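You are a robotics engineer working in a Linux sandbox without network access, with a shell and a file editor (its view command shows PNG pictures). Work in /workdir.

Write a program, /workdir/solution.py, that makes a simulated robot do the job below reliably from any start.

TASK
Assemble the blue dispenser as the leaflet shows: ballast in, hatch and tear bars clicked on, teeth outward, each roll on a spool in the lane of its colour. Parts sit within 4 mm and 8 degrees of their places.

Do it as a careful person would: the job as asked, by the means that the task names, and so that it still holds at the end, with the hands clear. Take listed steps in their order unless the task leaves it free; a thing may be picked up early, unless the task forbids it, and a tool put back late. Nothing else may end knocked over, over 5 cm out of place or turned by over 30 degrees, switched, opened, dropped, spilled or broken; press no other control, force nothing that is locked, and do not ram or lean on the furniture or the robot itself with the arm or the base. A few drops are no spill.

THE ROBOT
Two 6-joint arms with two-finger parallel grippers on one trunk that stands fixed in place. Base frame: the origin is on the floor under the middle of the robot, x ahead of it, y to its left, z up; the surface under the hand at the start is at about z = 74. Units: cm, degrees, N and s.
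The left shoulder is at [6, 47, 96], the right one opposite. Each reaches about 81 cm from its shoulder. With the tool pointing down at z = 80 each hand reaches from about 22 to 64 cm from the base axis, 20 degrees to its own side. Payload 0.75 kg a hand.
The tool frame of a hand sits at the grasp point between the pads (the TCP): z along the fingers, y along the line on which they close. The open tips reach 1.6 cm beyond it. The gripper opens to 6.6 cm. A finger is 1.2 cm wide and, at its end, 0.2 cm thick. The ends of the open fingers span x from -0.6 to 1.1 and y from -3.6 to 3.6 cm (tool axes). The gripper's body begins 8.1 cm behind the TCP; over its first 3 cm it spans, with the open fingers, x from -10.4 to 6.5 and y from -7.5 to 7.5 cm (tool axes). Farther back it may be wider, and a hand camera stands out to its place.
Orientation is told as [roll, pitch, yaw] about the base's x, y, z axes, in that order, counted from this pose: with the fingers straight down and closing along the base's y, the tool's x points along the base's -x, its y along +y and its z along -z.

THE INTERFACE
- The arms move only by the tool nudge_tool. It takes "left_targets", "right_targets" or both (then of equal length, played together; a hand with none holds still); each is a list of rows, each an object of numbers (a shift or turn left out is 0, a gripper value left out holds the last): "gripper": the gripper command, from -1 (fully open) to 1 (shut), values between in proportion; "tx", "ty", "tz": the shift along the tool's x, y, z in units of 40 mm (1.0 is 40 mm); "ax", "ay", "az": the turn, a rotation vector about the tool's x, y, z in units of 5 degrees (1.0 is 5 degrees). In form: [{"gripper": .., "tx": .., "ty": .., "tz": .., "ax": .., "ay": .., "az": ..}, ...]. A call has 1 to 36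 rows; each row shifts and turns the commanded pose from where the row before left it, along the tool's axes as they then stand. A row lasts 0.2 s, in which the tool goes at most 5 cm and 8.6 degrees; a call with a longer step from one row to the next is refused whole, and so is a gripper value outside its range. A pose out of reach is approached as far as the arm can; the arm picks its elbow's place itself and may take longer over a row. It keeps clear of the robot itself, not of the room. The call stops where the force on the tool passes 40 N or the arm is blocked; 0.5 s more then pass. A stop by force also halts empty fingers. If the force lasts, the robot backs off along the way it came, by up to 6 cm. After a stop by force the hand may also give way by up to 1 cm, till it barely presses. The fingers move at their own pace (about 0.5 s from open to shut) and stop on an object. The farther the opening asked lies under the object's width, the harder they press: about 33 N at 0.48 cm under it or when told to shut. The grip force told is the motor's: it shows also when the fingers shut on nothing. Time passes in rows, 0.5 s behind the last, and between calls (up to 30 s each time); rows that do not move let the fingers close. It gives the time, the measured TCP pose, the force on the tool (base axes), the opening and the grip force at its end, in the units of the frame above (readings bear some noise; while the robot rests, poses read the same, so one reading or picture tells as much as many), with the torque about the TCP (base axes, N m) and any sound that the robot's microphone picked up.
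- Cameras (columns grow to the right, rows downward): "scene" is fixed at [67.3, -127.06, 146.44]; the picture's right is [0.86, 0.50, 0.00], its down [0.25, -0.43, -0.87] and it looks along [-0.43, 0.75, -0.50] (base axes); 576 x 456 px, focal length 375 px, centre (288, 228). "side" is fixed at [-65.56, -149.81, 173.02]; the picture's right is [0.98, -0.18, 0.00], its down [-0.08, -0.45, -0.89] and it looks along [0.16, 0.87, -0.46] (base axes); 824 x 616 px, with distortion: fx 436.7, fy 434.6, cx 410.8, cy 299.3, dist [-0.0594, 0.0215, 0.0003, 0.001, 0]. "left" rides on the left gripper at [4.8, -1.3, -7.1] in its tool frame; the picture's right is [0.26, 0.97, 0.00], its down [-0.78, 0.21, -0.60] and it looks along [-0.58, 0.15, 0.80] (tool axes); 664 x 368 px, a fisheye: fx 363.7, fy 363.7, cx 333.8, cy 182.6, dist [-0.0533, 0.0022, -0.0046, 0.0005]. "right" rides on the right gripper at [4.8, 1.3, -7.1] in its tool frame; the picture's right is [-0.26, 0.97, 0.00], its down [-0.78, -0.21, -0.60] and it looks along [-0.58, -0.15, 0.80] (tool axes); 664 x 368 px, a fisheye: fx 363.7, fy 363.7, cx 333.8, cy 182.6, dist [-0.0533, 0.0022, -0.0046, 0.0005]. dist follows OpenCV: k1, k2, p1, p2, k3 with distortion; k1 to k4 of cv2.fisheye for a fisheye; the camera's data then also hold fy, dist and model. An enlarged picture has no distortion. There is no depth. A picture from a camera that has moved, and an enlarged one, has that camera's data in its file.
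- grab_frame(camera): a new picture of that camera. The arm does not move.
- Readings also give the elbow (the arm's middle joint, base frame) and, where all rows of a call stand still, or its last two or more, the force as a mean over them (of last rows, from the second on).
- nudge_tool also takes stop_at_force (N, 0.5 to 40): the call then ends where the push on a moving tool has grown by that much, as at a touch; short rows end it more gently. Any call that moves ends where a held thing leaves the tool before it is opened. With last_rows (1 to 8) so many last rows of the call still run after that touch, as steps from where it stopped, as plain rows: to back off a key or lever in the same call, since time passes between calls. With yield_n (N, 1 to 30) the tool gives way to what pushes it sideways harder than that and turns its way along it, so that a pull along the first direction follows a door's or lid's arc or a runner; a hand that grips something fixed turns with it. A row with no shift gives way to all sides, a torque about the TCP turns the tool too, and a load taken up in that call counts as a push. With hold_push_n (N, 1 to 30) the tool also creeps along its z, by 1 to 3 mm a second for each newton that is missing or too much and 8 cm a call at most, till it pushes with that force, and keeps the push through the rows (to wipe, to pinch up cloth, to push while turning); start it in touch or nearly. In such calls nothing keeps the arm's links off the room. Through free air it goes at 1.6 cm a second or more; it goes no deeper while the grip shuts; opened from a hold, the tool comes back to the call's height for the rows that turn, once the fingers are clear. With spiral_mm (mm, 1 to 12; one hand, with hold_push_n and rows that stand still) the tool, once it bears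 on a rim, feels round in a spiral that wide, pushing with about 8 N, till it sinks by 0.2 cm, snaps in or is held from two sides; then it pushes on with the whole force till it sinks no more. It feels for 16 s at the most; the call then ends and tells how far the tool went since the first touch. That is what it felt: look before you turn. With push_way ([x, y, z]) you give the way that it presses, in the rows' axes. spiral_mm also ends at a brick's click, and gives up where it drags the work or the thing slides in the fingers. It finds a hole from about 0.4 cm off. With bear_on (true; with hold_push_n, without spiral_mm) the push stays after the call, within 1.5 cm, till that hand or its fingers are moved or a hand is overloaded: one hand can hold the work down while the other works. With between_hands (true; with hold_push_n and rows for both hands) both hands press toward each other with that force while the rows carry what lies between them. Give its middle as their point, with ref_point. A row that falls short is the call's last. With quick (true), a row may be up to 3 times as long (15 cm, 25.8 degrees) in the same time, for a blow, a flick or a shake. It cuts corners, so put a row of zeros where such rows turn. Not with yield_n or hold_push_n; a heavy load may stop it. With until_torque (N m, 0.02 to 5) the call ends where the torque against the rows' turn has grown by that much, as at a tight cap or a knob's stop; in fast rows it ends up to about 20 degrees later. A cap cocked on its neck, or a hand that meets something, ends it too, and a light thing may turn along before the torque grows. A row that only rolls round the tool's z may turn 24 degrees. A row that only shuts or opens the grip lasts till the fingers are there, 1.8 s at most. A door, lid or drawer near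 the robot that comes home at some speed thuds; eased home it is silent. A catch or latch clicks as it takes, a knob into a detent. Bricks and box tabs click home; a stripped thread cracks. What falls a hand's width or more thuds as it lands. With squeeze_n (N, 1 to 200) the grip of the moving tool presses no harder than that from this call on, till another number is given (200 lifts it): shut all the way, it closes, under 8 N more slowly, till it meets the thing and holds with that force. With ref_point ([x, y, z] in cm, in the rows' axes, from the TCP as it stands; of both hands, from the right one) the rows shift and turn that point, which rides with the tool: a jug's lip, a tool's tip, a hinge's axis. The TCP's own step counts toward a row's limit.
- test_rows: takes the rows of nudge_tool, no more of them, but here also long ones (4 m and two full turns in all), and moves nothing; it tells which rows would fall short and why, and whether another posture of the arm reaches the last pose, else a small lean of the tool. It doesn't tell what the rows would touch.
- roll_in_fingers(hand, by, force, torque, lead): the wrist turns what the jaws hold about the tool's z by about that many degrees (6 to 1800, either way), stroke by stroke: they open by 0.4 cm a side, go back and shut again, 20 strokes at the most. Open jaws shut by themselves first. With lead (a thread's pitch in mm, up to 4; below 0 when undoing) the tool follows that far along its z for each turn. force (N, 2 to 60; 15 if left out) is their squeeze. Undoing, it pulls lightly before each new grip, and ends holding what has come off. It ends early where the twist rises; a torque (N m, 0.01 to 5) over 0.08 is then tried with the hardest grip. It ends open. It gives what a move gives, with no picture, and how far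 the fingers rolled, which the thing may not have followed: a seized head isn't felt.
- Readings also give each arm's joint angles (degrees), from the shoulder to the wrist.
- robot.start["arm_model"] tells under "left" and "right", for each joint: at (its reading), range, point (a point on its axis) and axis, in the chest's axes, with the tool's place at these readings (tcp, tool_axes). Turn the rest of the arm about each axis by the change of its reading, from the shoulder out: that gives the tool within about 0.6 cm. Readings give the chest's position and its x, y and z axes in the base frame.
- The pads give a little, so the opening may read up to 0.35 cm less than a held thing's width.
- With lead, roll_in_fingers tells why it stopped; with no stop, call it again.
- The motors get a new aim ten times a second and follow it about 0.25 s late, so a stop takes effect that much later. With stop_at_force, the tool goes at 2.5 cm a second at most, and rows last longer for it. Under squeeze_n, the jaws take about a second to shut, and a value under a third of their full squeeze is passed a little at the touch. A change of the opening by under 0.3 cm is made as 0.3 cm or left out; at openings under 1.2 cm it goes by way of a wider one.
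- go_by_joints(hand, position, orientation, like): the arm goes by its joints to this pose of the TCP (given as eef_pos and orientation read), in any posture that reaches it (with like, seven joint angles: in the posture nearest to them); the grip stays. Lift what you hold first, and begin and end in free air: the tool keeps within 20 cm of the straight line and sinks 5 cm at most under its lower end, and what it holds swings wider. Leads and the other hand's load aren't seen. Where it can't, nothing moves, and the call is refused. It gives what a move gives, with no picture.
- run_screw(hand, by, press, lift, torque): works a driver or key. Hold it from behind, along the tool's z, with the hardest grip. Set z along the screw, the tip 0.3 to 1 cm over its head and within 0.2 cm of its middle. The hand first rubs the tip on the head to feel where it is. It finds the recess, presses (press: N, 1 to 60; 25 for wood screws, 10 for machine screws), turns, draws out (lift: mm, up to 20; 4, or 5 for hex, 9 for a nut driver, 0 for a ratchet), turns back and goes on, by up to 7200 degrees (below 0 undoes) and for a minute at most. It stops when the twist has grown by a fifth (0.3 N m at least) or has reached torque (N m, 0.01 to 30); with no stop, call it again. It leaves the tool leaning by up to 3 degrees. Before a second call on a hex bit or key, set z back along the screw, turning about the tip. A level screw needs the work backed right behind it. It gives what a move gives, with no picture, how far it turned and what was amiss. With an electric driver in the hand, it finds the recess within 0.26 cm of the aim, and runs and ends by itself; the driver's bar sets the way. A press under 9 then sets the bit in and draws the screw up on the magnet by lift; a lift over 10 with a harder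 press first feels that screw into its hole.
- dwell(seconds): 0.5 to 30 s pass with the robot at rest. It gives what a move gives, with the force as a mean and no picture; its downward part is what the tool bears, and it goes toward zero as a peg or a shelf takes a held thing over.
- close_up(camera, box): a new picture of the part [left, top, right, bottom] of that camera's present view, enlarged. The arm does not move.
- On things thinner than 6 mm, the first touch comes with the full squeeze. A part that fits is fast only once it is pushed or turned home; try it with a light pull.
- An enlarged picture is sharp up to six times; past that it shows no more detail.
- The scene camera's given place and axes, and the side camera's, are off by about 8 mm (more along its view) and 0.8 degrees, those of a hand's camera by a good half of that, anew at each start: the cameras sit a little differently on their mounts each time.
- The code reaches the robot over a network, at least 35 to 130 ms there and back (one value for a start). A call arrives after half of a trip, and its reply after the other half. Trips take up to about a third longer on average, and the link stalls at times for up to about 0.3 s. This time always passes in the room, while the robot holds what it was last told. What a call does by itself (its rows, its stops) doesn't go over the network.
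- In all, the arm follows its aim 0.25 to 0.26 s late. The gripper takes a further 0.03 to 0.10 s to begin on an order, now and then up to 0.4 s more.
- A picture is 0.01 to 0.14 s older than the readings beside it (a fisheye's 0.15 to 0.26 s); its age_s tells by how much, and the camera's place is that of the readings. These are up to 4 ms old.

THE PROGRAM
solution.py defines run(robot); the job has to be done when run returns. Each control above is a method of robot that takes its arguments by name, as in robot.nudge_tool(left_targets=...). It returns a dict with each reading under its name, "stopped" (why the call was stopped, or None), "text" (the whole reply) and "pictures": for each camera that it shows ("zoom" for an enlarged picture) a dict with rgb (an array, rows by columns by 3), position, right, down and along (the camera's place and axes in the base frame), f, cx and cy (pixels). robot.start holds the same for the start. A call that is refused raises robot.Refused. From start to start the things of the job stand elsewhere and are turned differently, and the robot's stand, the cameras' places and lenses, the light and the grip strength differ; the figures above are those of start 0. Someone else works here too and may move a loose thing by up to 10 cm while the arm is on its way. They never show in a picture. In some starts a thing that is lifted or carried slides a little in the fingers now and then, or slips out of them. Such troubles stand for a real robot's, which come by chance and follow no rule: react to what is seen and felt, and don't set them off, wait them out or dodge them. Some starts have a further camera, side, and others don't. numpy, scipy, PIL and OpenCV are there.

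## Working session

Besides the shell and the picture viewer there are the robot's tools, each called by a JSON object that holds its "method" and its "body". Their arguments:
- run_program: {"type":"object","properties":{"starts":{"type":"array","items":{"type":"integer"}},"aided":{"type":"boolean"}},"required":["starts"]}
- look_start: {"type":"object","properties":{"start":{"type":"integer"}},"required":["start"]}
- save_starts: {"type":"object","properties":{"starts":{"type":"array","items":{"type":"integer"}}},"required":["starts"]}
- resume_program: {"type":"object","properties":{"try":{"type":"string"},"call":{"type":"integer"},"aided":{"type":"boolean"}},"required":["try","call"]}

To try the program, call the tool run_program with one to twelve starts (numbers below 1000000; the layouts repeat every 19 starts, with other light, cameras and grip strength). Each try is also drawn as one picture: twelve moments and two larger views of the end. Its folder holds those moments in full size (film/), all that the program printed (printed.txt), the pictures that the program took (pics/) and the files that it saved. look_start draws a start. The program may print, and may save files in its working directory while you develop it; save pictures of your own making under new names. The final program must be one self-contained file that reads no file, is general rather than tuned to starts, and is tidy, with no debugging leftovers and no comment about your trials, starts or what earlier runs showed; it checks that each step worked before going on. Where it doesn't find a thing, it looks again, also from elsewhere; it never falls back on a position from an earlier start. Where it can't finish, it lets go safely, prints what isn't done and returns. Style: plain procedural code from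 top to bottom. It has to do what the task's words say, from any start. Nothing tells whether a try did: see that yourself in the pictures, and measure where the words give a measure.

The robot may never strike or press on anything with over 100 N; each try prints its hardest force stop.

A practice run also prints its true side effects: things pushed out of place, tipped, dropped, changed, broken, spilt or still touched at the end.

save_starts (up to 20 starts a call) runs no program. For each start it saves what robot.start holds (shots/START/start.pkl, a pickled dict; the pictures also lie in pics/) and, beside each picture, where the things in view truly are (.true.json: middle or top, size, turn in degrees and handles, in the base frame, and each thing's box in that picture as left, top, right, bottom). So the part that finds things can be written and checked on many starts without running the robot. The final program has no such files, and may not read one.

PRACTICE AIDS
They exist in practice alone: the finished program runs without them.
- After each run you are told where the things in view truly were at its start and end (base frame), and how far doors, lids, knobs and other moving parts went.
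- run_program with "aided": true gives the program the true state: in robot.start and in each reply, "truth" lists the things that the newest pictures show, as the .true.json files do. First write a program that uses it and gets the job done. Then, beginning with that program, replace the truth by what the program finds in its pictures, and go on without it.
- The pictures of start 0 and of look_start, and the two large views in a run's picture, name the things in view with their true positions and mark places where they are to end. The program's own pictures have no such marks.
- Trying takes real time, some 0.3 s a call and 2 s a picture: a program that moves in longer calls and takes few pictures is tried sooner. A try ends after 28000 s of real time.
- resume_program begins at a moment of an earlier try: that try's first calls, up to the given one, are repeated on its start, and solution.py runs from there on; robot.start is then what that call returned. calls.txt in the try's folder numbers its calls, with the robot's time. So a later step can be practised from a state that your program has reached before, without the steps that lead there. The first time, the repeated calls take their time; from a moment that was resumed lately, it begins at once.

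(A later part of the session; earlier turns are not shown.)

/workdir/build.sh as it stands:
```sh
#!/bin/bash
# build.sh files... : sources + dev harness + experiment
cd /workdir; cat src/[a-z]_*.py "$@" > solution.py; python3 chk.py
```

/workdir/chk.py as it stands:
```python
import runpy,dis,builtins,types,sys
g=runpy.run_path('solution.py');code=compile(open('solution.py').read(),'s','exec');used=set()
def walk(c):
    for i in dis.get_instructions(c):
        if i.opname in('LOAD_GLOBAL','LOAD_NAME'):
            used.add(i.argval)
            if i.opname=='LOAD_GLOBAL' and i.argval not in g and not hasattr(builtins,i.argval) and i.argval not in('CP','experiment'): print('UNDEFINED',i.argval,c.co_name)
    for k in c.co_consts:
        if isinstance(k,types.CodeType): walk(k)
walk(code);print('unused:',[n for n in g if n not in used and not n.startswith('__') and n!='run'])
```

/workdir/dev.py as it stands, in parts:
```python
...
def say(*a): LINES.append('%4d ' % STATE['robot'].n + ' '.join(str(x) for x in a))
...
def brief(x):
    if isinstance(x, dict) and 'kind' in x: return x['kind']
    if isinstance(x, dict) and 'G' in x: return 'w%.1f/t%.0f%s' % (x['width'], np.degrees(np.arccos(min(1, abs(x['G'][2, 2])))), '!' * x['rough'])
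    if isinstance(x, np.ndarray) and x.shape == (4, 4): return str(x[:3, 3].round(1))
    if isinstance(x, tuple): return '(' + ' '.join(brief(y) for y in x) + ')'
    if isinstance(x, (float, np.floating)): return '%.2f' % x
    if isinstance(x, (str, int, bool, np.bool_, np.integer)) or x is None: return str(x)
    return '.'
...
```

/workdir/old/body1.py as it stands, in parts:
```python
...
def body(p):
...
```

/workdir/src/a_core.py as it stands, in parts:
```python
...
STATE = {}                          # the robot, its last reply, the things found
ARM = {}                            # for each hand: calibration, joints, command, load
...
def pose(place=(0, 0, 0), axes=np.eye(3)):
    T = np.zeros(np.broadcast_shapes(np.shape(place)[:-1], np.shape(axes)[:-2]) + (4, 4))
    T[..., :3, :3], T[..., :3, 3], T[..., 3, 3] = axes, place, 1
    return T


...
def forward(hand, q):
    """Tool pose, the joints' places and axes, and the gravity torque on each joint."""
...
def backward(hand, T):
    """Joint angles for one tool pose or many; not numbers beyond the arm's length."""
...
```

```bash
cd /workdir && cat > x.py <<'EOF'
STOP_AT_RECOVER = 12
_views_of = views_of
def views_of(body, hand):
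    STATE['passes'] = STATE.get('passes', 0) + 1
    for i, picture in enumerate(_views_of(body, hand)):
        if STATE['passes'] == 1 and i < 4:
            T = pose((4, -4, 0)) @ forward(hand, picture['q'])[0]
            q = backward(hand, T)
            if not np.isnan(q).any(): picture['q'] = q
            say('FALSIFIED view', i)
        yield picture
_calibrate = calibrate
def calibrate(body):
    _calibrate(body); say('calibrate', len(STATE['sightings']), brief(body['T']), ARM['left']['calibration'][0], ARM['right']['calibration'][0])
EOF
./build.sh dev.py x.py
```

```text
unused: ['STOP_AT_RECOVER']
```

{"method": "run_program", "body": {"starts": [19,20], "aided": true}}

```text
start 19: the program ran to its end; ended at 1138 s after 531 calls; force stops 0; side effects: none; picture: runs/038_start19/film.png
truly, at the start (base frame, cm): blue dispenser body middle [48.7, 1.8, 78.6], turned -71.0 degrees; axle spool middle [38.3, 17.6, 76.7], turned 97.0 degrees; cream stay tape roll middle [70.6, -33.5, 75.5], turned 12.0 degrees; axle spool middle [50.8, 33.2, 76.2], turned -39.0 degrees; purple stay tape roll middle [65.6, 34.3, 75.5], turned -18.0 degrees; axle spool middle [58.1, 19.9, 76.7], turned 97.0 degrees; red stay tape roll middle [30.3, 27.9, 75.5], turned 93.0 degrees; iron ballast weight middle [56.1, -29.0, 75.0], turned 65.0 degrees; steel tear bar middle [37.4, -25.6, 74.5], turned 122.0 degrees; steel tear bar middle [41.0, -14.9, 74.5], turned 68.0 degrees; steel tear bar middle [55.4, -17.6, 74.5], turned 159.0 degrees; black ballast hatch middle [65.8, -18.3, 74.9], turned 50.0 degrees; spool board middle [48.2, 18.8, 74.6], turned -83.0 degrees
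truly, at the end (base frame, cm): blue dispenser body middle [48.4, 1.5, 78.6], turned -70.0 degrees; axle spool middle [50.0, 7.9, 81.2], turned 19.0 degrees; cream stay tape roll middle [50.0, 7.8, 81.0], turned -161.0 degrees; axle spool middle [53.7, -2.3, 81.2], turned -160.0 degrees; purple stay tape roll middle [51.8, 2.8, 81.0], turned -160.0 degrees; axle spool middle [51.8, 2.9, 81.2], turned 20.0 degrees; red stay tape roll middle [53.6, -2.4, 81.1], turned 20.0 degrees; iron ballast weight middle [43.3, -0.2, 76.4], turned 109.0 degrees; steel tear bar middle [41.1, -7.1, 81.8], turned -71.0 degrees; steel tear bar middle [37.3, 3.5, 81.8], turned -70.0 degrees; steel tear bar middle [39.2, -1.8, 81.8], turned -70.0 degrees; black ballast hatch middle [43.3, -0.3, 78.5], turned 110.0 degrees; long partition middle [50.4, -60.9, 76.8], turned -82.0 degrees; spool board middle [47.3, 18.8, 74.6], turned -82.0 degrees; long partition middle [54.9, -60.2, 76.8], turned -82.0 degrees; short partition middle [59.3, -59.6, 76.8], turned -82.0 degrees
Looking again, as the sightings of the dispenser disagree.
seated 8 calls 531 real 1983

start 20: the program ran to its end; ended at 1284 s after 558 calls; force stops 0; side effects: none; picture: runs/038_start20/film.png
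truly, at the start (base frame, cm): blue dispenser body middle [52.6, -4.6, 78.6], turned -119.0 degrees; axle spool middle [32.7, 3.2, 76.2], turned -172.0 degrees; cream stay tape roll middle [49.4, -38.4, 75.5], turned -5.0 degrees; axle spool middle [55.6, 23.0, 76.2], turned 55.0 degrees; purple stay tape roll middle [71.2, 22.4, 75.5], turned 4.0 degrees; axle spool middle [59.0, 11.5, 76.7], turned 80.0 degrees; red stay tape roll middle [37.2, 28.4, 75.5], turned 44.0 degrees; iron ballast weight middle [53.0, -23.8, 75.0], turned 34.0 degrees; steel tear bar middle [27.2, -10.5, 74.5], turned 9.0 degrees; steel tear bar middle [60.3, -34.3, 74.5], turned -85.0 degrees; steel tear bar middle [41.0, -20.8, 74.5], turned -143.0 degrees; black ballast hatch middle [31.0, -38.7, 74.9], turned -51.0 degrees; spool board middle [49.1, 13.2, 74.6], turned -100.0 degrees
truly, at the end (base frame, cm): blue dispenser body middle [52.5, -4.7, 78.6], turned -118.0 degrees; axle spool middle [53.3, -11.3, 81.2], turned 152.0 degrees; cream stay tape roll middle [58.5, -1.5, 81.0], turned -25.0 degrees; axle spool middle [55.8, -6.5, 81.2], turned -28.0 degrees; purple stay tape roll middle [55.8, -6.5, 81.1], turned 151.0 degrees; axle spool middle [58.5, -1.5, 81.2], turned -28.0 degrees; red stay tape roll middle [53.3, -11.3, 81.1], turned 152.0 degrees; iron ballast weight middle [47.8, -2.0, 76.4], turned 61.0 degrees; steel tear bar middle [41.3, -5.0, 81.8], turned -118.0 degrees; steel tear bar middle [44.0, 0.0, 81.8], turned -119.0 degrees; steel tear bar middle [46.6, 4.9, 81.8], turned -118.0 degrees; black ballast hatch middle [47.8, -2.1, 78.5], turned -118.0 degrees; long partition middle [27.2, -62.5, 76.8], turned -100.0 degrees; long partition middle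 [31.7, -63.2, 76.8], turned -100.0 degrees; short partition middle [36.1, -64.0, 76.8], turned -100.0 degrees; slotted partition stand middle [36.1, -64.0, 75.0], turned -100.0 degrees
Looking again, as the sightings of the dispenser disagree.
seated 8 calls 558 real 2209
```

```bash
cd /workdir && for s in 19 20; do grep -n "calibrate\|FALSIF\|find_body\|=====" runs/038_start$s/trace.txt | head -40; done
```

```text
2:   0 find_body
3:   8 FALSIFIED view 0
4:  10 FALSIFIED view 1
5:  12 FALSIFIED view 2
6:  14 FALSIFIED view 3
7:  35 calibrate 15 [49.8  1.4 74.1] [ 0.8  -0.09  0.65 -3.66 -3.79 -1.66] [-2.07 -0.47  0.31  3.85 -1.3  -0.99]
8:  35 calibrate 15 [49.7  1.4 74.1] [ 0.79 -0.07  0.63 -3.67 -3.77 -1.67] [-2.05 -0.47  0.3   3.85 -1.3  -0.98]
9:  35 calibrate 15 [49.7  1.4 74.1] [ 0.79 -0.07  0.63 -3.67 -3.77 -1.67] [-2.05 -0.47  0.3   3.85 -1.3  -0.98]
10:  35 find_body
11:  70 calibrate 15 [49.6  1.5 74.1] [ 1.38 -0.37  0.31 -4.29 -2.88 -1.43] [-2.03 -0.71  0.51  4.03 -1.27 -1.72]
12:  70 calibrate 15 [49.6  1.5 74.1] [ 1.38 -0.37  0.31 -4.29 -2.88 -1.43] [-2.03 -0.71  0.51  4.03 -1.27 -1.72]
13:  70 calibrate 15 [49.6  1.5 74.1] [ 1.38 -0.37  0.31 -4.29 -2.88 -1.43] [-2.03 -0.71  0.51  4.03 -1.27 -1.72]
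14:  70 calibrate 15 [49.6  1.5 74.1] [ 1.38 -0.37  0.31 -4.29 -2.88 -1.43] [-2.03 -0.71  0.51  4.03 -1.27 -1.72]
16: 102 find_body
19: 106 ===== fit_ballast real 371 clock 246.1
52: 151 ===== fit_hatch real 529 clock 353.0
85: 184 ===== fit_bar real 623 clock 409.3
120: 210 ===== fit_bar real 714 clock 457.5
154: 235 ===== fit_bar real 832 clock 521.8
189: 276 ===== fit_roll real 949 clock 599.9
250: 353 ===== fit_roll real 1234 clock 766.4
315: 428 ===== fit_roll real 1566 clock 924.2
2:   0 find_body
3:   8 FALSIFIED view 0
4:  10 FALSIFIED view 1
5:  12 FALSIFIED view 2
6:  14 FALSIFIED view 3
7:  36 calibrate 14 [53.1 -4.5 74.1] [-0.2   0.11 -0.51  1.05 -1.25  0.21] [ 1.37  0.35 -0.4  -3.   -1.74  0.94]
8:  36 calibrate 15 [52.8 -4.2 74.1] [-0.38  1.38 -1.31  1.46 -0.5  -0.73] [ 1.58  0.24 -0.23 -2.88 -1.87  0.4 ]
9:  36 calibrate 15 [52.8 -4.2 74.1] [-0.11  0.94 -1.03  1.33 -0.48 -0.39] [ 1.63  0.25 -0.26 -2.89 -1.82  0.52]
10:  36 find_body
11:  71 calibrate 15 [52.8 -4.3 74.1] [-0.28 -0.13  0.14  1.46 -0.53 -0.7 ] [ 1.57  0.24 -0.25 -2.87 -1.82  0.45]
12:  71 calibrate 15 [52.8 -4.3 74.1] [-0.28 -0.13  0.14  1.46 -0.53 -0.7 ] [ 1.57  0.24 -0.25 -2.87 -1.82  0.45]
13:  71 calibrate 15 [52.8 -4.3 74.1] [-0.28 -0.13  0.14  1.46 -0.53 -0.7 ] [ 1.57  0.24 -0.25 -2.87 -1.82  0.45]
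14:  71 calibrate 15 [52.8 -4.3 74.1] [-0.28 -0.13  0.14  1.46 -0.53 -0.7 ] [ 1.57  0.24 -0.25 -2.87 -1.82  0.45]
16: 103 find_body
19: 107 ===== fit_ballast real 407 clock 269.0
45: 129 ===== fit_hatch real 504 clock 341.6
78: 157 ===== fit_bar real 593 clock 392.9
109: 181 ===== fit_bar real 690 clock 442.2
152: 221 ===== fit_bar real 840 clock 539.7
204: 271 ===== fit_roll real 1012 clock 653.2
291: 375 ===== fit_roll real 1437 clock 883.4
380: 467 ===== fit_roll real 1795 clock 1084.3
```

View /workdir/runs/038_start20/film.png

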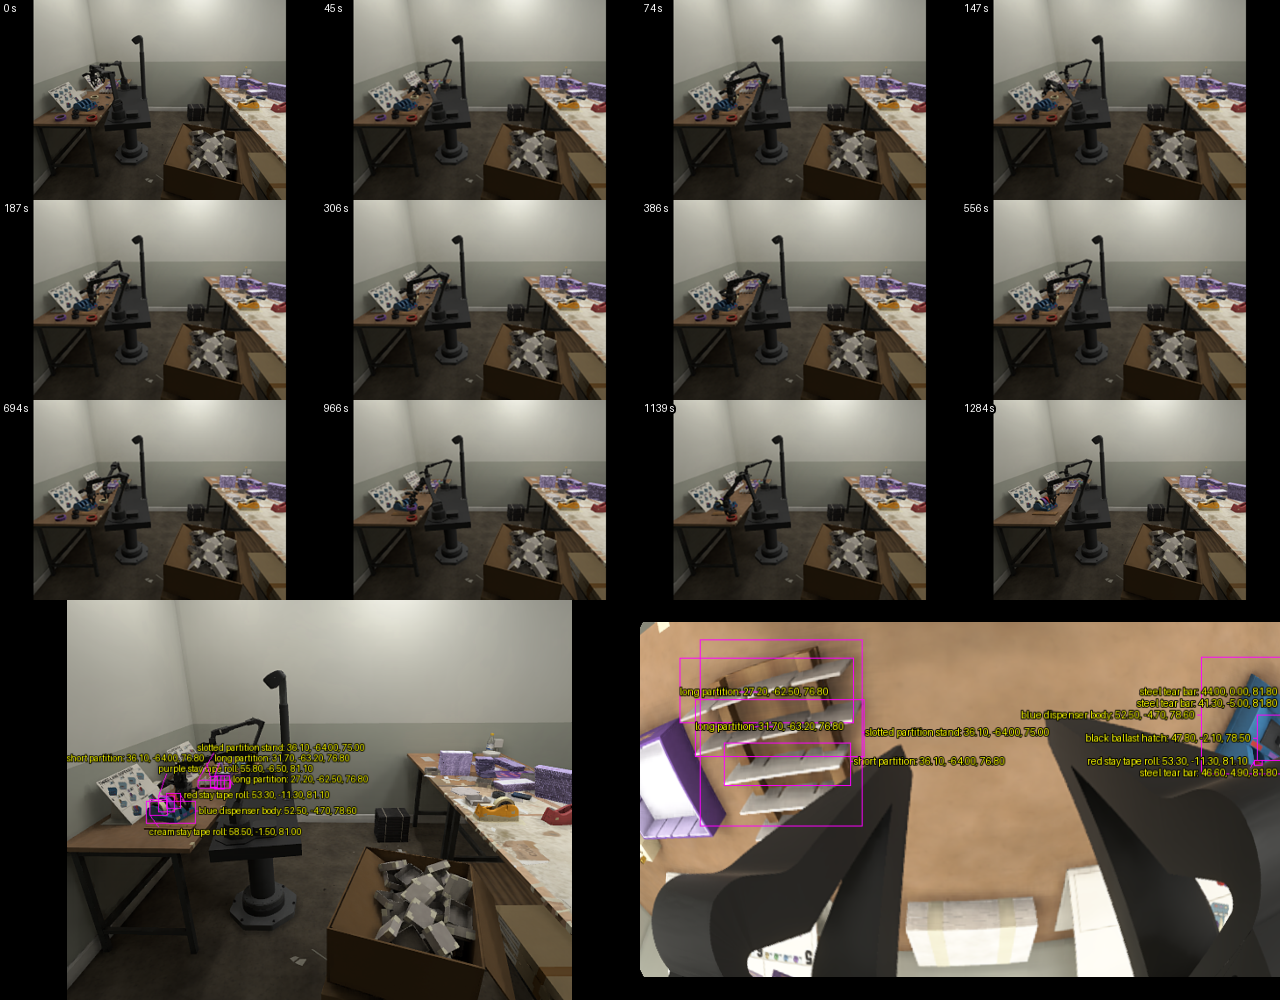

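```bash
cd /workdir && echo "STOP_AT_RECOVER = 12" > x.py && ./build.sh && awk 'length > 130' solution.py | wc -l && wc -l solution.py && grep -n "truth\|open(\|pickle\|say(" solution.py; python3 -c "import ast;ast.parse(open('solution.py').read())" && cp solution.py old/solution_039.py && rm -rf old/src_039 && cp -r src old/src_039; df -h . | tail -1
```

```text
unused: []
0
2186 solution.py
/dev/vda        252G   13G   70G  15% /
```

{"method": "run_program", "body": {"starts": [124,125,126,127,128,129,130,131,132,133,134,135]}}

```text
start 124: the program ran to its end; ended at 1132 s after 525 calls; force stops 0; side effects: none; picture: runs/039_start124/film.png
truly, at the start (base frame, cm): blue dispenser body middle [53.5, 0.6, 78.6], turned 4.0 degrees; axle spool middle [32.9, 19.5, 76.7], turned 89.0 degrees; cream stay tape roll middle [54.7, -34.8, 75.5], turned -169.0 degrees; axle spool middle [31.4, 4.6, 76.2], turned 117.0 degrees; purple stay tape roll middle [50.8, 30.8, 75.5], turned -87.0 degrees; axle spool middle [52.9, 19.0, 76.7], turned 89.0 degrees; red stay tape roll middle [35.7, 34.2, 75.5], turned 121.0 degrees; iron ballast weight middle [35.1, -23.4, 75.0], turned -86.0 degrees; steel tear bar middle [45.9, -16.4, 74.5], turned 89.0 degrees; steel tear bar middle [33.8, -39.0, 74.5], turned -71.0 degrees; steel tear bar middle [27.8, -26.8, 74.5], turned -1.0 degrees; black ballast hatch middle [36.2, -12.9, 74.9], turned 9.0 degrees; spool board middle [42.9, 19.3, 74.6], turned -91.0 degrees
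truly, at the end (base frame, cm): blue dispenser body middle [53.3, 0.3, 78.6], turned 3.0 degrees; axle spool middle [47.6, 3.8, 81.2], turned 93.0 degrees; cream stay tape roll middle [47.6, 3.8, 81.1], turned -87.0 degrees; axle spool middle [58.6, 4.4, 81.2], turned 94.0 degrees; purple stay tape roll middle [53.2, 4.1, 81.0], turned -87.0 degrees; axle spool middle [53.3, 4.1, 81.2], turned 93.0 degrees; red stay tape roll middle [58.7, 4.3, 81.1], turned -86.0 degrees; iron ballast weight middle [53.6, -5.0, 76.4], turned -177.0 degrees; steel tear bar middle [59.5, -9.1, 81.8], turned 3.0 degrees; steel tear bar middle [53.9, -9.4, 81.8], turned 4.0 degrees; steel tear bar middle [48.3, -9.7, 81.8], turned 4.0 degrees; black ballast hatch middle [53.7, -5.0, 78.6], turned 3.0 degrees; long partition middle [35.6, -61.2, 76.8], turned -89.0 degrees; long partition middle [40.1, -61.1, 76.8], turned -89.0 degrees; short partition middle [44.6, -61.0, 76.8], turned -89.0 degrees; slotted partition stand middle [44.6, -61.0, 75.0], turned -89.0 degrees

start 125: the program ran to its end; ended at 917 s after 413 calls; force stops 0; side effects: none; picture: runs/039_start125/film.png
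truly, at the start (base frame, cm): blue dispenser body middle [42.4, -6.0, 78.6], turned 87.0 degrees; axle spool middle [38.5, 10.7, 76.7], turned 86.0 degrees; cream stay tape roll middle [66.2, -42.6, 75.5], turned -10.0 degrees; axle spool middle [48.5, 10.0, 76.7], turned 86.0 degrees; purple stay tape roll middle [55.0, 23.5, 75.5], turned 113.0 degrees; axle spool middle [61.9, -9.0, 76.2], turned -109.0 degrees; red stay tape roll middle [37.7, 27.7, 75.5], turned -72.0 degrees; iron ballast weight middle [39.6, -30.0, 75.0], turned -14.0 degrees; steel tear bar middle [34.9, -37.5, 74.5], turned 139.0 degrees; steel tear bar middle [34.6, -23.8, 74.5], turned -50.0 degrees; steel tear bar middle [50.0, -26.0, 74.5], turned 40.0 degrees; black ballast hatch middle [60.8, -21.5, 74.9], turned -29.0 degrees; spool board middle [48.5, 10.0, 74.6], turned -94.0 degrees
truly, at the end (base frame, cm): blue dispenser body middle [42.4, -6.1, 78.6], turned 87.0 degrees; axle spool middle [38.3, -11.4, 81.2], turned -4.0 degrees; cream stay tape roll middle [38.3, -11.4, 81.1], turned -4.0 degrees; axle spool middle [38.6, -5.8, 81.2], turned -3.0 degrees; purple stay tape roll middle [38.6, -5.9, 81.1], turned -3.0 degrees; axle spool middle [39.0, -0.3, 81.2], turned 177.0 degrees; red stay tape roll middle [39.0, -0.3, 81.1], turned -3.0 degrees; iron ballast weight middle [47.6, -6.4, 76.4], turned -94.0 degrees; steel tear bar middle [52.1, -6.7, 81.8], turned 87.0 degrees; steel tear bar middle [51.7, -12.3, 81.8], turned 87.0 degrees; steel tear bar middle [52.4, -1.1, 81.8], turned 87.0 degrees; black ballast hatch middle [47.7, -6.4, 78.5], turned 87.0 degrees; long partition middle [36.5, -67.4, 76.8], turned -92.0 degrees; long partition middle [41.0, -67.6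, 76.8], turned -92.0 degrees; short partition middle [45.5, -67.8, 76.8], turned -92.0 degrees; slotted partition stand middle [45.5, -67.8, 75.0], turned -92.0 degrees

start 126: the program ran to its end; ended at 1222 s after 547 calls; force stops 0; side effects: none; picture: runs/039_start126/film.png
truly, at the start (base frame, cm): blue dispenser body middle [49.9, -14.9, 78.6], turned -101.0 degrees; axle spool middle [38.1, 3.0, 76.7], turned 101.0 degrees; cream stay tape roll middle [64.9, -47.4, 75.5], turned -23.0 degrees; axle spool middle [34.8, -31.1, 76.2], turned -89.0 degrees; purple stay tape roll middle [66.3, 21.9, 75.5], turned 53.0 degrees; axle spool middle [57.7, 6.9, 76.7], turned 101.0 degrees; red stay tape roll middle [45.0, 19.4, 75.5], turned -7.0 degrees; iron ballast weight middle [50.1, -34.7, 75.0], turned -15.0 degrees; steel tear bar middle [47.4, -41.6, 74.5], turned -50.0 degrees; steel tear bar middle [32.2, -4.5, 74.5], turned 19.0 degrees; steel tear bar middle [33.9, -52.1, 74.5], turned -159.0 degrees; black ballast hatch middle [68.9, -19.0, 74.9], turned 71.0 degrees; spool board middle [47.9, 5.0, 74.6], turned -79.0 degrees
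truly, at the end (base frame, cm): blue dispenser body middle [49.8, -15.0, 78.6], turned -100.0 degrees; axle spool middle [54.5, -10.3, 81.2], turned 171.0 degrees; cream stay tape roll middle [54.4, -10.3, 81.0], turned 170.0 degrees; axle spool middle [52.5, -21.1, 81.2], turned 170.0 degrees; purple stay tape roll middle [53.5, -15.8, 81.0], turned 170.0 degrees; axle spool middle [53.5, -15.8, 81.2], turned -10.0 degrees; red stay tape roll middle [52.5, -21.1, 81.0], turned -10.0 degrees; iron ballast weight middle [44.5, -14.1, 76.4], turned 80.0 degrees; steel tear bar middle [40.2, -13.3, 81.8], turned -100.0 degrees; steel tear bar middle [41.2, -7.8, 81.8], turned -100.0 degrees; steel tear bar middle [39.2, -18.8, 81.8], turned -100.0 degrees; black ballast hatch middle [44.5, -14.0, 78.5], turned -100.0 degrees; long partition middle [38.0, -71.8, 76.8], turned -93.0 degrees; long partition middle [42.5, -72.0, 76.8], turned -93.0 degrees; short partition middle [47.0, -72.3, 76.8], turned -93.0 degrees; slotted partition stand middle [47.0, -72.3, 75.0], turned -93.0 degrees
Looking again, as the roll is not where it was.

start 127: the program ran to its end; ended at 1196 s after 529 calls; force stops 0; side effects: none; picture: runs/039_start127/film.png
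truly, at the start (base frame, cm): blue dispenser body middle [47.5, -0.7, 78.6], turned -11.0 degrees; axle spool middle [41.7, 18.0, 76.7], turned 83.0 degrees; cream stay tape roll middle [54.0, -32.4, 75.5], turned 77.0 degrees; axle spool middle [51.7, 16.7, 76.7], turned 83.0 degrees; purple stay tape roll middle [67.1, 29.1, 75.5], turned -161.0 degrees; axle spool middle [61.6, 15.4, 76.7], turned 83.0 degrees; red stay tape roll middle [50.1, 30.4, 75.5], turned -107.0 degrees; iron ballast weight middle [33.4, -6.4, 75.0], turned 76.0 degrees; steel tear bar middle [44.8, -35.9, 74.5], turned -97.0 degrees; steel tear bar middle [64.5, -34.7, 74.5], turned -51.0 degrees; steel tear bar middle [62.5, -42.5, 74.5], turned 93.0 degrees; black ballast hatch middle [39.1, -19.3, 74.9], turned -51.0 degrees; spool board middle [51.7, 16.7, 74.6], turned -97.0 degrees
truly, at the end (base frame, cm): blue dispenser body middle [53.9, -3.4, 78.6], turned -11.0 degrees; axle spool middle [49.0, 1.4, 81.2], turned -101.0 degrees; cream stay tape roll middle [49.0, 1.4, 81.0], turned 79.0 degrees; axle spool middle [54.5, 0.3, 81.2], turned -101.0 degrees; purple stay tape roll middle [54.5, 0.3, 81.1], turned -101.0 degrees; axle spool middle [60.0, -0.7, 81.2], turned -101.0 degrees; red stay tape roll middle [60.1, -0.8, 81.0], turned -101.0 degrees; iron ballast weight middle [52.9, -8.6, 76.4], turned 169.0 degrees; steel tear bar middle [46.6, -11.9, 81.8], turned -11.0 degrees; steel tear bar middle [57.6, -14.0, 81.8], turned -11.0 degrees; steel tear bar middle [52.1, -12.9, 81.8], turned -10.0 degrees; black ballast hatch middle [52.9, -8.6, 78.5], turned -11.0 degrees; long partition middle [28.9, -58.3, 76.8], turned -103.0 degrees; long partition middle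 [33.2, -59.3, 76.8], turned -103.0 degrees; short partition middle [37.6, -60.3, 76.8], turned -103.0 degrees; slotted partition stand middle [37.6, -60.3, 75.0], turned -103.0 degrees
Looking again, as the sightings of the dispenser disagree.
Looking again, as the bar slipped out of the fingers.

start 128: the program ran to its end; ended at 2766 s after 746 calls; force stops 0; side effects: lane roll2 on the floor; lane spool3 on the floor; picture: runs/039_start128/film.png
truly, at the start (base frame, cm): blue dispenser body middle [52.4, 7.1, 78.6], turned -66.0 degrees; axle spool middle [37.8, 24.9, 76.7], turned 91.0 degrees; cream stay tape roll middle [51.9, -26.5, 75.5], turned -59.0 degrees; axle spool middle [47.8, 25.2, 76.7], turned 91.0 degrees; purple stay tape roll middle [41.7, 37.8, 75.5], turned -85.0 degrees; axle spool middle [57.8, 25.4, 76.7], turned 91.0 degrees; red stay tape roll middle [26.8, 36.9, 75.5], turned -139.0 degrees; iron ballast weight middle [38.4, -13.5, 75.0], turned -157.0 degrees; steel tear bar middle [35.9, 1.3, 74.5], turned -79.0 degrees; steel tear bar middle [65.2, -21.7, 74.5], turned -164.0 degrees; steel tear bar middle [35.0, -21.0, 74.5], turned 13.0 degrees; black ballast hatch middle [28.1, 6.8, 74.9], turned -75.0 degrees; spool board middle [47.8, 25.2, 74.6], turned -89.0 degrees; dispenser leaflet middle [77.8, 19.0, 87.3], turned -90.0 degrees
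truly, at the end (base frame, cm): blue dispenser body middle [52.3, 7.1, 78.6], turned -66.0 degrees; axle spool middle [53.5, 13.7, 81.2], turned 24.0 degrees; cream stay tape roll middle [53.5, 13.7, 81.1], turned -156.0 degrees; axle spool middle [47.4, 25.3, 76.7], turned 92.0 degrees; purple stay tape roll middle [22.3, -14.3, 4.5], turned 116.0 degrees; axle spool middle [85.2, -130.9, 3.7], turned -102.0 degrees; red stay tape roll middle [26.8, 36.9, 75.5], turned -139.0 degrees; iron ballast weight middle [47.5, 4.8, 76.4], turned -66.0 degrees; steel tear bar middle [41.1, 8.2, 81.8], turned -66.0 degrees; steel tear bar middle [43.4, 3.1, 81.8], turned -65.0 degrees; steel tear bar middle [45.7, -2.0, 81.8], turned -66.0 degrees; black ballast hatch middle [47.4, 4.9, 78.5], turned -66.0 degrees; long partition middle [42.8, -52.0, 76.8], turned -83.0 degrees; long partition middle [47.3, -51.5, 76.8], turned -83.0 degrees; short partition middle [51.7, -51.0, 76.8], turned -83.0 degrees; slotted partition stand middle [51.7, -51.0, 75.0], turned -83.0 degrees
Looking again, as the reel slipped out of the fingers.
Looking again, as no roll of this lane's colour is in sight.
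Looking again, as no roll of this lane's colour is in sight.
Looking again, as no roll of this lane's colour is in sight.
Looking again, as no roll of this lane's colour is in sight.
Looking again, as no roll of this lane's colour is in sight.
Stopped, as a step failed again and again. Not done: the roll of lane 2, the roll of lane 3.

start 129: the program ran to its end; ended at 1091 s after 478 calls; force stops 0; side effects: none; picture: runs/039_start129/film.png
truly, at the start (base frame, cm): blue dispenser body middle [42.1, -10.0, 78.6], turned 176.0 degrees; axle spool middle [52.0, 20.3, 76.2], turned 5.0 degrees; cream stay tape roll middle [65.8, -39.2, 75.5], turned 20.0 degrees; axle spool middle [49.2, 6.3, 76.7], turned 89.0 degrees; purple stay tape roll middle [67.3, 23.3, 75.5], turned 44.0 degrees; axle spool middle [59.2, 6.0, 76.7], turned 89.0 degrees; red stay tape roll middle [37.9, 21.9, 75.5], turned 18.0 degrees; iron ballast weight middle [48.5, -53.4, 75.0], turned 86.0 degrees; steel tear bar middle [52.4, -30.5, 74.5], turned -133.0 degrees; steel tear bar middle [35.1, -25.6, 74.5], turned 142.0 degrees; steel tear bar middle [43.5, -44.4, 74.5], turned 175.0 degrees; black ballast hatch middle [58.8, -11.3, 74.9], turned -25.0 degrees; spool board middle [49.2, 6.3, 74.6], turned -91.0 degrees
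truly, at the end (base frame, cm): blue dispenser body middle [36.4, -11.6, 78.6], turned 176.0 degrees; axle spool middle [30.5, -15.0, 81.2], turned -94.0 degrees; cream stay tape roll middle [41.6, -15.8, 81.1], turned -94.0 degrees; axle spool middle [41.6, -15.8, 81.2], turned -94.0 degrees; purple stay tape roll middle [36.1, -15.3, 81.0], turned 86.0 degrees; axle spool middle [36.1, -15.3, 81.2], turned -95.0 degrees; red stay tape roll middle [30.5, -15.0, 81.1], turned -94.0 degrees; iron ballast weight middle [36.7, -6.4, 76.4], turned -4.0 degrees; steel tear bar middle [42.6, -2.3, 81.8], turned 177.0 degrees; steel tear bar middle [31.5, -1.5, 81.8], turned 176.0 degrees; steel tear bar middle [37.0, -1.9, 81.8], turned 176.0 degrees; black ballast hatch middle [36.7, -6.3, 78.5], turned -4.0 degrees; long partition middle [38.8, -71.8, 76.8], turned -91.0 degrees; long partition middle [43.3, -71.9, 76.8], turned -91.0 degrees; short partition middle [47.8, -72.0, 76.8], turned -91.0 degrees; slotted partition stand middle [47.8, -72.0, 75.0], turned -91.0 degrees
Looking again, as the sightings of the dispenser disagree.

start 130: the program ran to its end; ended at 962 s after 465 calls; force stops 0; side effects: none; picture: runs/039_start130/film.png
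truly, at the start (base frame, cm): blue dispenser body middle [42.3, -4.4, 78.6], turned -103.0 degrees; axle spool middle [37.9, 13.4, 76.7], turned 76.0 degrees; cream stay tape roll middle [61.4, -29.6, 75.5], turned -78.0 degrees; axle spool middle [47.6, 11.1, 76.7], turned 76.0 degrees; purple stay tape roll middle [64.5, 23.2, 75.5], turned -81.0 degrees; axle spool middle [57.3, 8.7, 76.7], turned 76.0 degrees; red stay tape roll middle [38.8, 28.1, 75.5], turned 159.0 degrees; iron ballast weight middle [31.0, -23.2, 75.0], turned 75.0 degrees; steel tear bar middle [35.6, -35.4, 74.5], turned -147.0 degrees; steel tear bar middle [41.8, -29.5, 74.5], turned -166.0 degrees; steel tear bar middle [28.3, -38.8, 74.5], turned -173.0 degrees; black ballast hatch middle [46.9, -22.3, 74.9], turned -33.0 degrees; spool board middle [47.6, 11.1, 74.6], turned -104.0 degrees
truly, at the end (base frame, cm): blue dispenser body middle [42.0, -4.7, 78.6], turned -101.0 degrees; axle spool middle [46.8, 0.2, 81.2], turned 170.0 degrees; cream stay tape roll middle [46.8, 0.2, 81.1], turned 170.0 degrees; axle spool middle [45.7, -5.3, 81.2], turned 169.0 degrees; purple stay tape roll middle [45.7, -5.3, 81.1], turned -11.0 degrees; axle spool middle [44.7, -10.8, 81.2], turned -11.0 degrees; red stay tape roll middle [44.7, -10.9, 81.1], turned 170.0 degrees; iron ballast weight middle [36.8, -3.6, 76.4], turned 79.0 degrees; steel tear bar middle [31.4, -8.3, 81.8], turned -101.0 degrees; steel tear bar middle [33.5, 2.7, 81.8], turned -101.0 degrees; steel tear bar middle [32.5, -2.8, 81.8], turned -101.0 degrees; black ballast hatch middle [36.8, -3.6, 78.6], turned 79.0 degrees; long partition middle [27.6, -64.0, 76.8], turned -100.0 degrees; long partition middle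 [32.0, -64.8, 76.8], turned -100.0 degrees; short partition middle [36.4, -65.6, 76.8], turned -100.0 degrees; slotted partition stand middle [36.4, -65.6, 75.0], turned -100.0 degrees

start 131: the program ran to its end; ended at 1620 s after 671 calls; force stops 0; side effects: none; picture: runs/039_start131/film.png
truly, at the start (base frame, cm): blue dispenser body middle [44.4, -8.2, 78.6], turned 67.0 degrees; axle spool middle [34.3, 14.1, 76.7], turned 90.0 degrees; cream stay tape roll middle [34.6, -39.5, 75.5], turned 87.0 degrees; axle spool middle [44.3, 14.2, 76.7], turned 90.0 degrees; purple stay tape roll middle [60.9, 27.6, 75.5], turned 112.0 degrees; axle spool middle [54.3, 14.2, 76.7], turned 90.0 degrees; red stay tape roll middle [42.4, 29.7, 75.5], turned -128.0 degrees; iron ballast weight middle [69.4, -28.9, 75.0], turned -36.0 degrees; steel tear bar middle [39.1, -25.7, 74.5], turned 39.0 degrees; steel tear bar middle [52.3, -33.4, 74.5], turned 162.0 degrees; steel tear bar middle [44.2, -39.8, 74.5], turned -169.0 degrees; black ballast hatch middle [63.8, 7.0, 74.9], turned -115.0 degrees; spool board middle [44.3, 14.2, 74.6], turned -90.0 degrees
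truly, at the end (base frame, cm): blue dispenser body middle [44.4, -8.2, 78.6], turned 67.0 degrees; axle spool middle [38.8, -11.7, 81.2], turned -23.0 degrees; cream stay tape roll middle [38.8, -11.8, 81.1], turned 157.0 degrees; axle spool middle [41.0, -6.6, 81.2], turned -23.0 degrees; purple stay tape roll middle [41.0, -6.6, 81.1], turned 157.0 degrees; axle spool middle [43.1, -1.8, 81.2], turned 156.0 degrees; red stay tape roll middle [43.1, -1.8, 81.1], turned -23.0 degrees; iron ballast weight middle [49.4, -10.3, 76.4], turned 67.0 degrees; steel tear bar middle [51.1, -17.2, 81.8], turned 67.0 degrees; steel tear bar middle [53.3, -12.1, 81.8], turned 67.0 degrees; steel tear bar middle [55.5, -6.9, 81.8], turned 67.0 degrees; black ballast hatch middle [49.3, -10.3, 78.5], turned -113.0 degrees; long partition middle [38.0, -63.9, 76.8], turned -92.0 degrees; long partition middle [42.5, -64.1, 76.8], turned -92.0 degrees; short partition middle [47.0, -64.3, 76.8], turned -92.0 degrees; slotted partition stand middle [47.0, -64.3, 75.0], turned -92.0 degrees
Looking again, as the ballast is not where it was.
Looking again, as the roll slipped out of the fingers.

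start 132: the program ran to its end; ended at 1178 s after 529 calls; force stops 0; side effects: none; picture: runs/039_start132/film.png
truly, at the start (base frame, cm): blue dispenser body middle [41.9, 2.3, 78.6], turned -99.0 degrees; axle spool middle [36.4, 20.0, 76.7], turned 87.0 degrees; cream stay tape roll middle [54.5, -30.5, 75.5], turned -63.0 degrees; axle spool middle [46.4, 19.5, 76.7], turned 87.0 degrees; purple stay tape roll middle [62.3, 33.4, 75.5], turned -39.0 degrees; axle spool middle [56.4, 19.0, 76.7], turned 87.0 degrees; red stay tape roll middle [34.2, 33.2, 75.5], turned -58.0 degrees; iron ballast weight middle [26.4, -22.9, 75.0], turned -70.0 degrees; steel tear bar middle [29.7, -11.9, 74.5], turned 96.0 degrees; steel tear bar middle [33.8, -38.1, 74.5], turned 82.0 degrees; steel tear bar middle [35.4, -26.8, 74.5], turned 106.0 degrees; black ballast hatch middle [56.4, -15.9, 74.9], turned -148.0 degrees; spool board middle [46.4, 19.5, 74.6], turned -93.0 degrees
truly, at the end (base frame, cm): blue dispenser body middle [48.6, 0.5, 78.6], turned -99.0 degrees; axle spool middle [53.2, 5.6, 81.2], turned 171.0 degrees; cream stay tape roll middle [53.3, 5.6, 81.0], turned 172.0 degrees; axle spool middle [52.4, 0.1, 81.2], turned -9.0 degrees; purple stay tape roll middle [52.4, 0.1, 81.1], turned 172.0 degrees; axle spool middle [51.6, -5.6, 81.2], turned 171.0 degrees; red stay tape roll middle [51.6, -5.7, 81.1], turned 172.0 degrees; iron ballast weight middle [43.3, 1.4, 76.4], turned -99.0 degrees; steel tear bar middle [38.2, -3.6, 81.8], turned -99.0 degrees; steel tear bar middle [39.0, 2.0, 81.8], turned -98.0 degrees; steel tear bar middle [39.8, 7.5, 81.8], turned -99.0 degrees; black ballast hatch middle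 [43.3, 1.3, 78.5], turned -98.0 degrees; long partition middle [34.9, -59.7, 76.8], turned -91.0 degrees; long partition middle [39.4, -59.8, 76.8], turned -91.0 degrees; short partition middle [43.9, -59.8, 76.8], turned -91.0 degrees; slotted partition stand middle [43.9, -59.8, 75.0], turned -91.0 degrees
Looking again, as the sightings of the dispenser disagree.

start 133: the program ran to its end; ended at 1198 s after 532 calls; force stops 0; side effects: none; picture: runs/039_start133/film.png
truly, at the start (base frame, cm): blue dispenser body middle [48.7, 1.8, 78.6], turned -70.0 degrees; axle spool middle [38.2, 17.6, 76.7], turned 97.0 degrees; cream stay tape roll middle [70.7, -33.5, 75.5], turned 12.0 degrees; axle spool middle [50.8, 33.2, 76.2], turned -39.0 degrees; purple stay tape roll middle [65.6, 34.3, 75.5], turned -18.0 degrees; axle spool middle [58.1, 20.0, 76.7], turned 97.0 degrees; red stay tape roll middle [30.2, 27.9, 75.5], turned 94.0 degrees; iron ballast weight middle [56.1, -29.0, 75.0], turned 65.0 degrees; steel tear bar middle [37.4, -25.6, 74.5], turned 122.0 degrees; steel tear bar middle [41.0, -14.9, 74.5], turned 68.0 degrees; steel tear bar middle [55.4, -17.5, 74.5], turned 159.0 degrees; black ballast hatch middle [65.8, -18.3, 74.9], turned 50.0 degrees; spool board middle [48.2, 18.8, 74.6], turned -83.0 degrees
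truly, at the end (base frame, cm): blue dispenser body middle [48.6, 1.7, 78.6], turned -70.0 degrees; axle spool middle [50.2, 8.3, 81.2], turned 19.0 degrees; cream stay tape roll middle [50.2, 8.2, 81.0], turned -161.0 degrees; axle spool middle [54.0, -2.4, 81.2], turned -161.0 degrees; purple stay tape roll middle [52.1, 3.1, 81.1], turned -160.0 degrees; axle spool middle [52.0, 3.1, 81.2], turned -160.0 degrees; red stay tape roll middle [54.0, -2.4, 81.0], turned -161.0 degrees; iron ballast weight middle [43.5, 0.0, 76.4], turned -70.0 degrees; steel tear bar middle [41.3, -6.9, 81.8], turned -70.0 degrees; steel tear bar middle [37.5, 3.7, 81.8], turned -70.0 degrees; steel tear bar middle [39.4, -1.6, 81.8], turned -70.0 degrees; black ballast hatch middle [43.6, -0.1, 78.5], turned 110.0 degrees; long partition middle [50.4, -60.9, 76.8], turned -82.0 degrees; spool board middle [47.6, 19.0, 74.6], turned -84.0 degrees; long partition middle [54.9, -60.2, 76.8], turned -82.0 degrees; short partition middle [59.3, -59.5, 76.8], turned -82.0 degrees
Looking again, as the ballast is not where it was.

start 134: the program ran to its end; ended at 1172 s after 528 calls; force stops 0; side effects: none; picture: runs/039_start134/film.png
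truly, at the start (base frame, cm): blue dispenser body middle [52.6, -4.6, 78.6], turned -119.0 degrees; axle spool middle [32.7, 3.2, 76.2], turned -172.0 degrees; cream stay tape roll middle [49.4, -38.3, 75.5], turned -5.0 degrees; axle spool middle [55.6, 23.0, 76.2], turned 55.0 degrees; purple stay tape roll middle [71.2, 22.4, 75.5], turned 5.0 degrees; axle spool middle [59.0, 11.5, 76.7], turned 80.0 degrees; red stay tape roll middle [37.2, 28.4, 75.5], turned 44.0 degrees; iron ballast weight middle [53.0, -23.8, 75.0], turned 34.0 degrees; steel tear bar middle [27.2, -10.5, 74.5], turned 9.0 degrees; steel tear bar middle [60.4, -34.3, 74.5], turned -85.0 degrees; steel tear bar middle [41.0, -20.8, 74.5], turned -143.0 degrees; black ballast hatch middle [31.0, -38.6, 74.9], turned -51.0 degrees; spool board middle [49.1, 13.2, 74.6], turned -100.0 degrees
truly, at the end (base frame, cm): blue dispenser body middle [52.5, -4.7, 78.6], turned -118.0 degrees; axle spool middle [53.1, -11.5, 81.2], turned -27.0 degrees; cream stay tape roll middle [58.4, -1.7, 81.1], turned -28.0 degrees; axle spool middle [55.8, -6.6, 81.2], turned 152.0 degrees; purple stay tape roll middle [55.8, -6.6, 81.0], turned 152.0 degrees; axle spool middle [58.3, -1.7, 81.2], turned -28.0 degrees; red stay tape roll middle [53.1, -11.5, 81.1], turned -27.0 degrees; iron ballast weight middle [47.8, -2.1, 76.4], turned 62.0 degrees; steel tear bar middle [41.3, -5.0, 81.8], turned -118.0 degrees; steel tear bar middle [43.9, -0.1, 81.8], turned -118.0 degrees; steel tear bar middle [46.5, 4.9, 81.8], turned -119.0 degrees; black ballast hatch middle [47.8, -2.1, 78.5], turned -118.0 degrees; long partition middle [27.2, -62.5, 76.8], turned -100.0 degrees; long partition middle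 [31.7, -63.2, 76.8], turned -100.0 degrees; short partition middle [36.1, -64.0, 76.8], turned -100.0 degrees; slotted partition stand middle [36.1, -64.0, 75.0], turned -100.0 degrees

start 135: the program ran to its end; ended at 908 s after 399 calls; force stops 0; side effects: none; picture: runs/039_start135/film.png
truly, at the start (base frame, cm): blue dispenser body middle [50.1, -2.2, 78.6], turned -97.0 degrees; axle spool middle [45.2, 15.3, 76.7], turned 89.0 degrees; cream stay tape roll middle [73.4, -35.3, 75.5], turned -127.0 degrees; axle spool middle [55.2, 15.0, 76.7], turned 89.0 degrees; purple stay tape roll middle [56.6, 27.5, 75.5], turned 81.0 degrees; axle spool middle [65.2, 14.8, 76.7], turned 89.0 degrees; red stay tape roll middle [40.2, 29.2, 75.5], turned 120.0 degrees; iron ballast weight middle [59.1, -20.6, 75.0], turned -99.0 degrees; steel tear bar middle [50.2, -18.9, 74.5], turned 128.0 degrees; steel tear bar middle [52.0, -31.3, 74.5], turned 127.0 degrees; steel tear bar middle [48.1, -43.7, 74.5], turned 169.0 degrees; black ballast hatch middle [41.0, -22.1, 74.9], turned 101.0 degrees; spool board middle [55.2, 15.0, 74.6], turned -91.0 degrees
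truly, at the end (base frame, cm): blue dispenser body middle [49.9, -2.4, 78.6], turned -96.0 degrees; axle spool middle [54.2, 2.7, 81.2], turned 175.0 degrees; cream stay tape roll middle [54.2, 2.6, 81.0], turned -5.0 degrees; axle spool middle [53.6, -2.9, 81.2], turned 174.0 degrees; purple stay tape roll middle [53.6, -3.0, 81.1], turned 174.0 degrees; axle spool middle [53.1, -8.2, 81.2], turned 174.0 degrees; red stay tape roll middle [53.1, -8.3, 81.1], turned -6.0 degrees; iron ballast weight middle [44.6, -1.8, 76.4], turned -96.0 degrees; steel tear bar middle [40.2, -1.4, 81.8], turned -96.0 degrees; steel tear bar middle [40.8, 4.2, 81.8], turned -96.0 degrees; steel tear bar middle [39.6, -7.0, 81.8], turned -96.0 degrees; black ballast hatch middle [44.6, -1.8, 78.5], turned 84.0 degrees; long partition middle [43.9, -64.0, 76.8], turned -91.0 degrees; long partition middle [48.4, -64.0, 76.8], turned -91.0 degrees; short partition middle [52.9, -64.1, 76.8], turned -91.0 degrees; slotted partition stand middle [52.9, -64.1, 75.0], turned -91.0 degrees
```

```bash
cd /workdir && cmp solution.py old/solution_039.py && ls runs/039_start128 && cat runs/039_start128/printed.txt | head && sed -n 300,420p runs/039_start128/calls.txt | cut -c1-220
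```

```text
calls.txt
film
film.png
pics
printed.txt
solution.py
Looking again, as the reel slipped out of the fingers.
Looking again, as no roll of this lane's colour is in sight.
Looking again, as no roll of this lane's colour is in sight.
Looking again, as no roll of this lane's colour is in sight.
Looking again, as no roll of this lane's colour is in sight.
Looking again, as no roll of this lane's colour is in sight.
Stopped, as a step failed again and again. Not done: the roll of lane 2, the roll of lane 3.
300 680.1 s nudge_tool
301 682.4 s nudge_tool
302 683.4 s nudge_tool
303 684.4 s nudge_tool
304 686.2 s nudge_tool
305 688.0 s nudge_tool
306 689.9 s nudge_tool
307 691.5 s nudge_tool
308 694.9 s nudge_tool
309 697.1 s nudge_tool
310 698.9 s nudge_tool
311 700.5 s nudge_tool
312 700.6 s close_up
313 712.8 s nudge_tool
314 712.9 s close_up
315 714.4 s nudge_tool
316 716.2 s nudge_tool
317 718.0 s nudge_tool
318 719.2 s nudge_tool
319 720.2 s nudge_tool
320 722.0 s nudge_tool
321 723.9 s nudge_tool
322 724.0 s close_up
323 730.8 s nudge_tool
324 730.9 s close_up
325 734.2 s nudge_tool
326 734.3 s close_up
327 736.4 s nudge_tool
328 737.6 s nudge_tool
329 738.6 s nudge_tool
330 740.4 s nudge_tool
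331 742.2 s nudge_tool
332 743.7 s nudge_tool
333 743.9 s close_up
334 746.9 s nudge_tool
335 748.7 s nudge_tool
336 748.9 s close_up
337 758.8 s nudge_tool
338 758.9 s close_up
339 761.6 s nudge_tool
340 762.8 s nudge_tool
341 763.8 s nudge_tool
342 770.3 s nudge_tool
343 772.1 s nudge_tool
344 772.1 s close_up
345 781.4 s nudge_tool
346 784.8 s nudge_tool
347 785.0 s close_up
348 789.2 s nudge_tool
349 789.3 s close_up
350 791.0 s nudge_tool
351 792.8 s nudge_tool
352 794.6 s nudge_tool
353 796.0 s nudge_tool
354 797.0 s nudge_tool
355 798.9 s nudge_tool
356 800.7 s nudge_tool
357 802.5 s nudge_tool
358 802.6 s close_up
359 811.1 s nudge_tool
360 813.9 s nudge_tool
361 816.9 s nudge_tool
362 820.7 s nudge_tool
363 823.2 s nudge_tool
364 825.0 s nudge_tool
365 825.1 s grab_frame
366 828.0 s nudge_tool
367 828.1 s grab_frame
368 831.0 s nudge_tool
369 831.1 s grab_frame
370 833.6 s nudge_tool
371 833.6 s grab_frame
372 835.5 s nudge_tool
373 835.6 s grab_frame
374 837.9 s nudge_tool
375 838.0 s grab_frame
376 840.3 s nudge_tool
377 840.4 s grab_frame
378 842.8 s nudge_tool
379 842.9 s grab_frame
380 845.0 s nudge_tool
381 845.1 s grab_frame
382 850.0 s nudge_tool
383 854.6 s nudge_tool
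384 856.6 s nudge_tool
385 856.7 s grab_frame
386 859.0 s nudge_tool
387 859.1 s grab_frame
388 861.4 s nudge_tool
389 861.5 s grab_frame
390 863.8 s nudge_tool
391 863.9 s grab_frame
392 866.2 s nudge_tool
393 866.3 s grab_frame
394 868.7 s nudge_tool
395 868.9 s grab_frame
396 872.3 s nudge_tool
397 872.4 s grab_frame
398 874.8 s nudge_tool
399 874.9 s close_up
400 896.4 s nudge_tool
401 896.5 s close_up
402 910.1 s nudge_tool
403 910.2 s close_up
404 928.1 s nudge_tool
405 928.2 s close_up
406 947.0 s nudge_tool
407 950.7 s nudge_tool
408 950.9 s close_up
409 963.8 s nudge_tool
410 963.9 s close_up
411 984.5 s nudge_tool
412 984.6 s close_up
413 1000.7 s nudge_tool
414 1005.5 s nudge_tool
415 1005.6 s close_up
416 1018.9 s nudge_tool
417 1023.3 s nudge_tool
418 1023.4 s close_up
419 1042.7 s nudge_tool
420 1048.2 s nudge_tool
```

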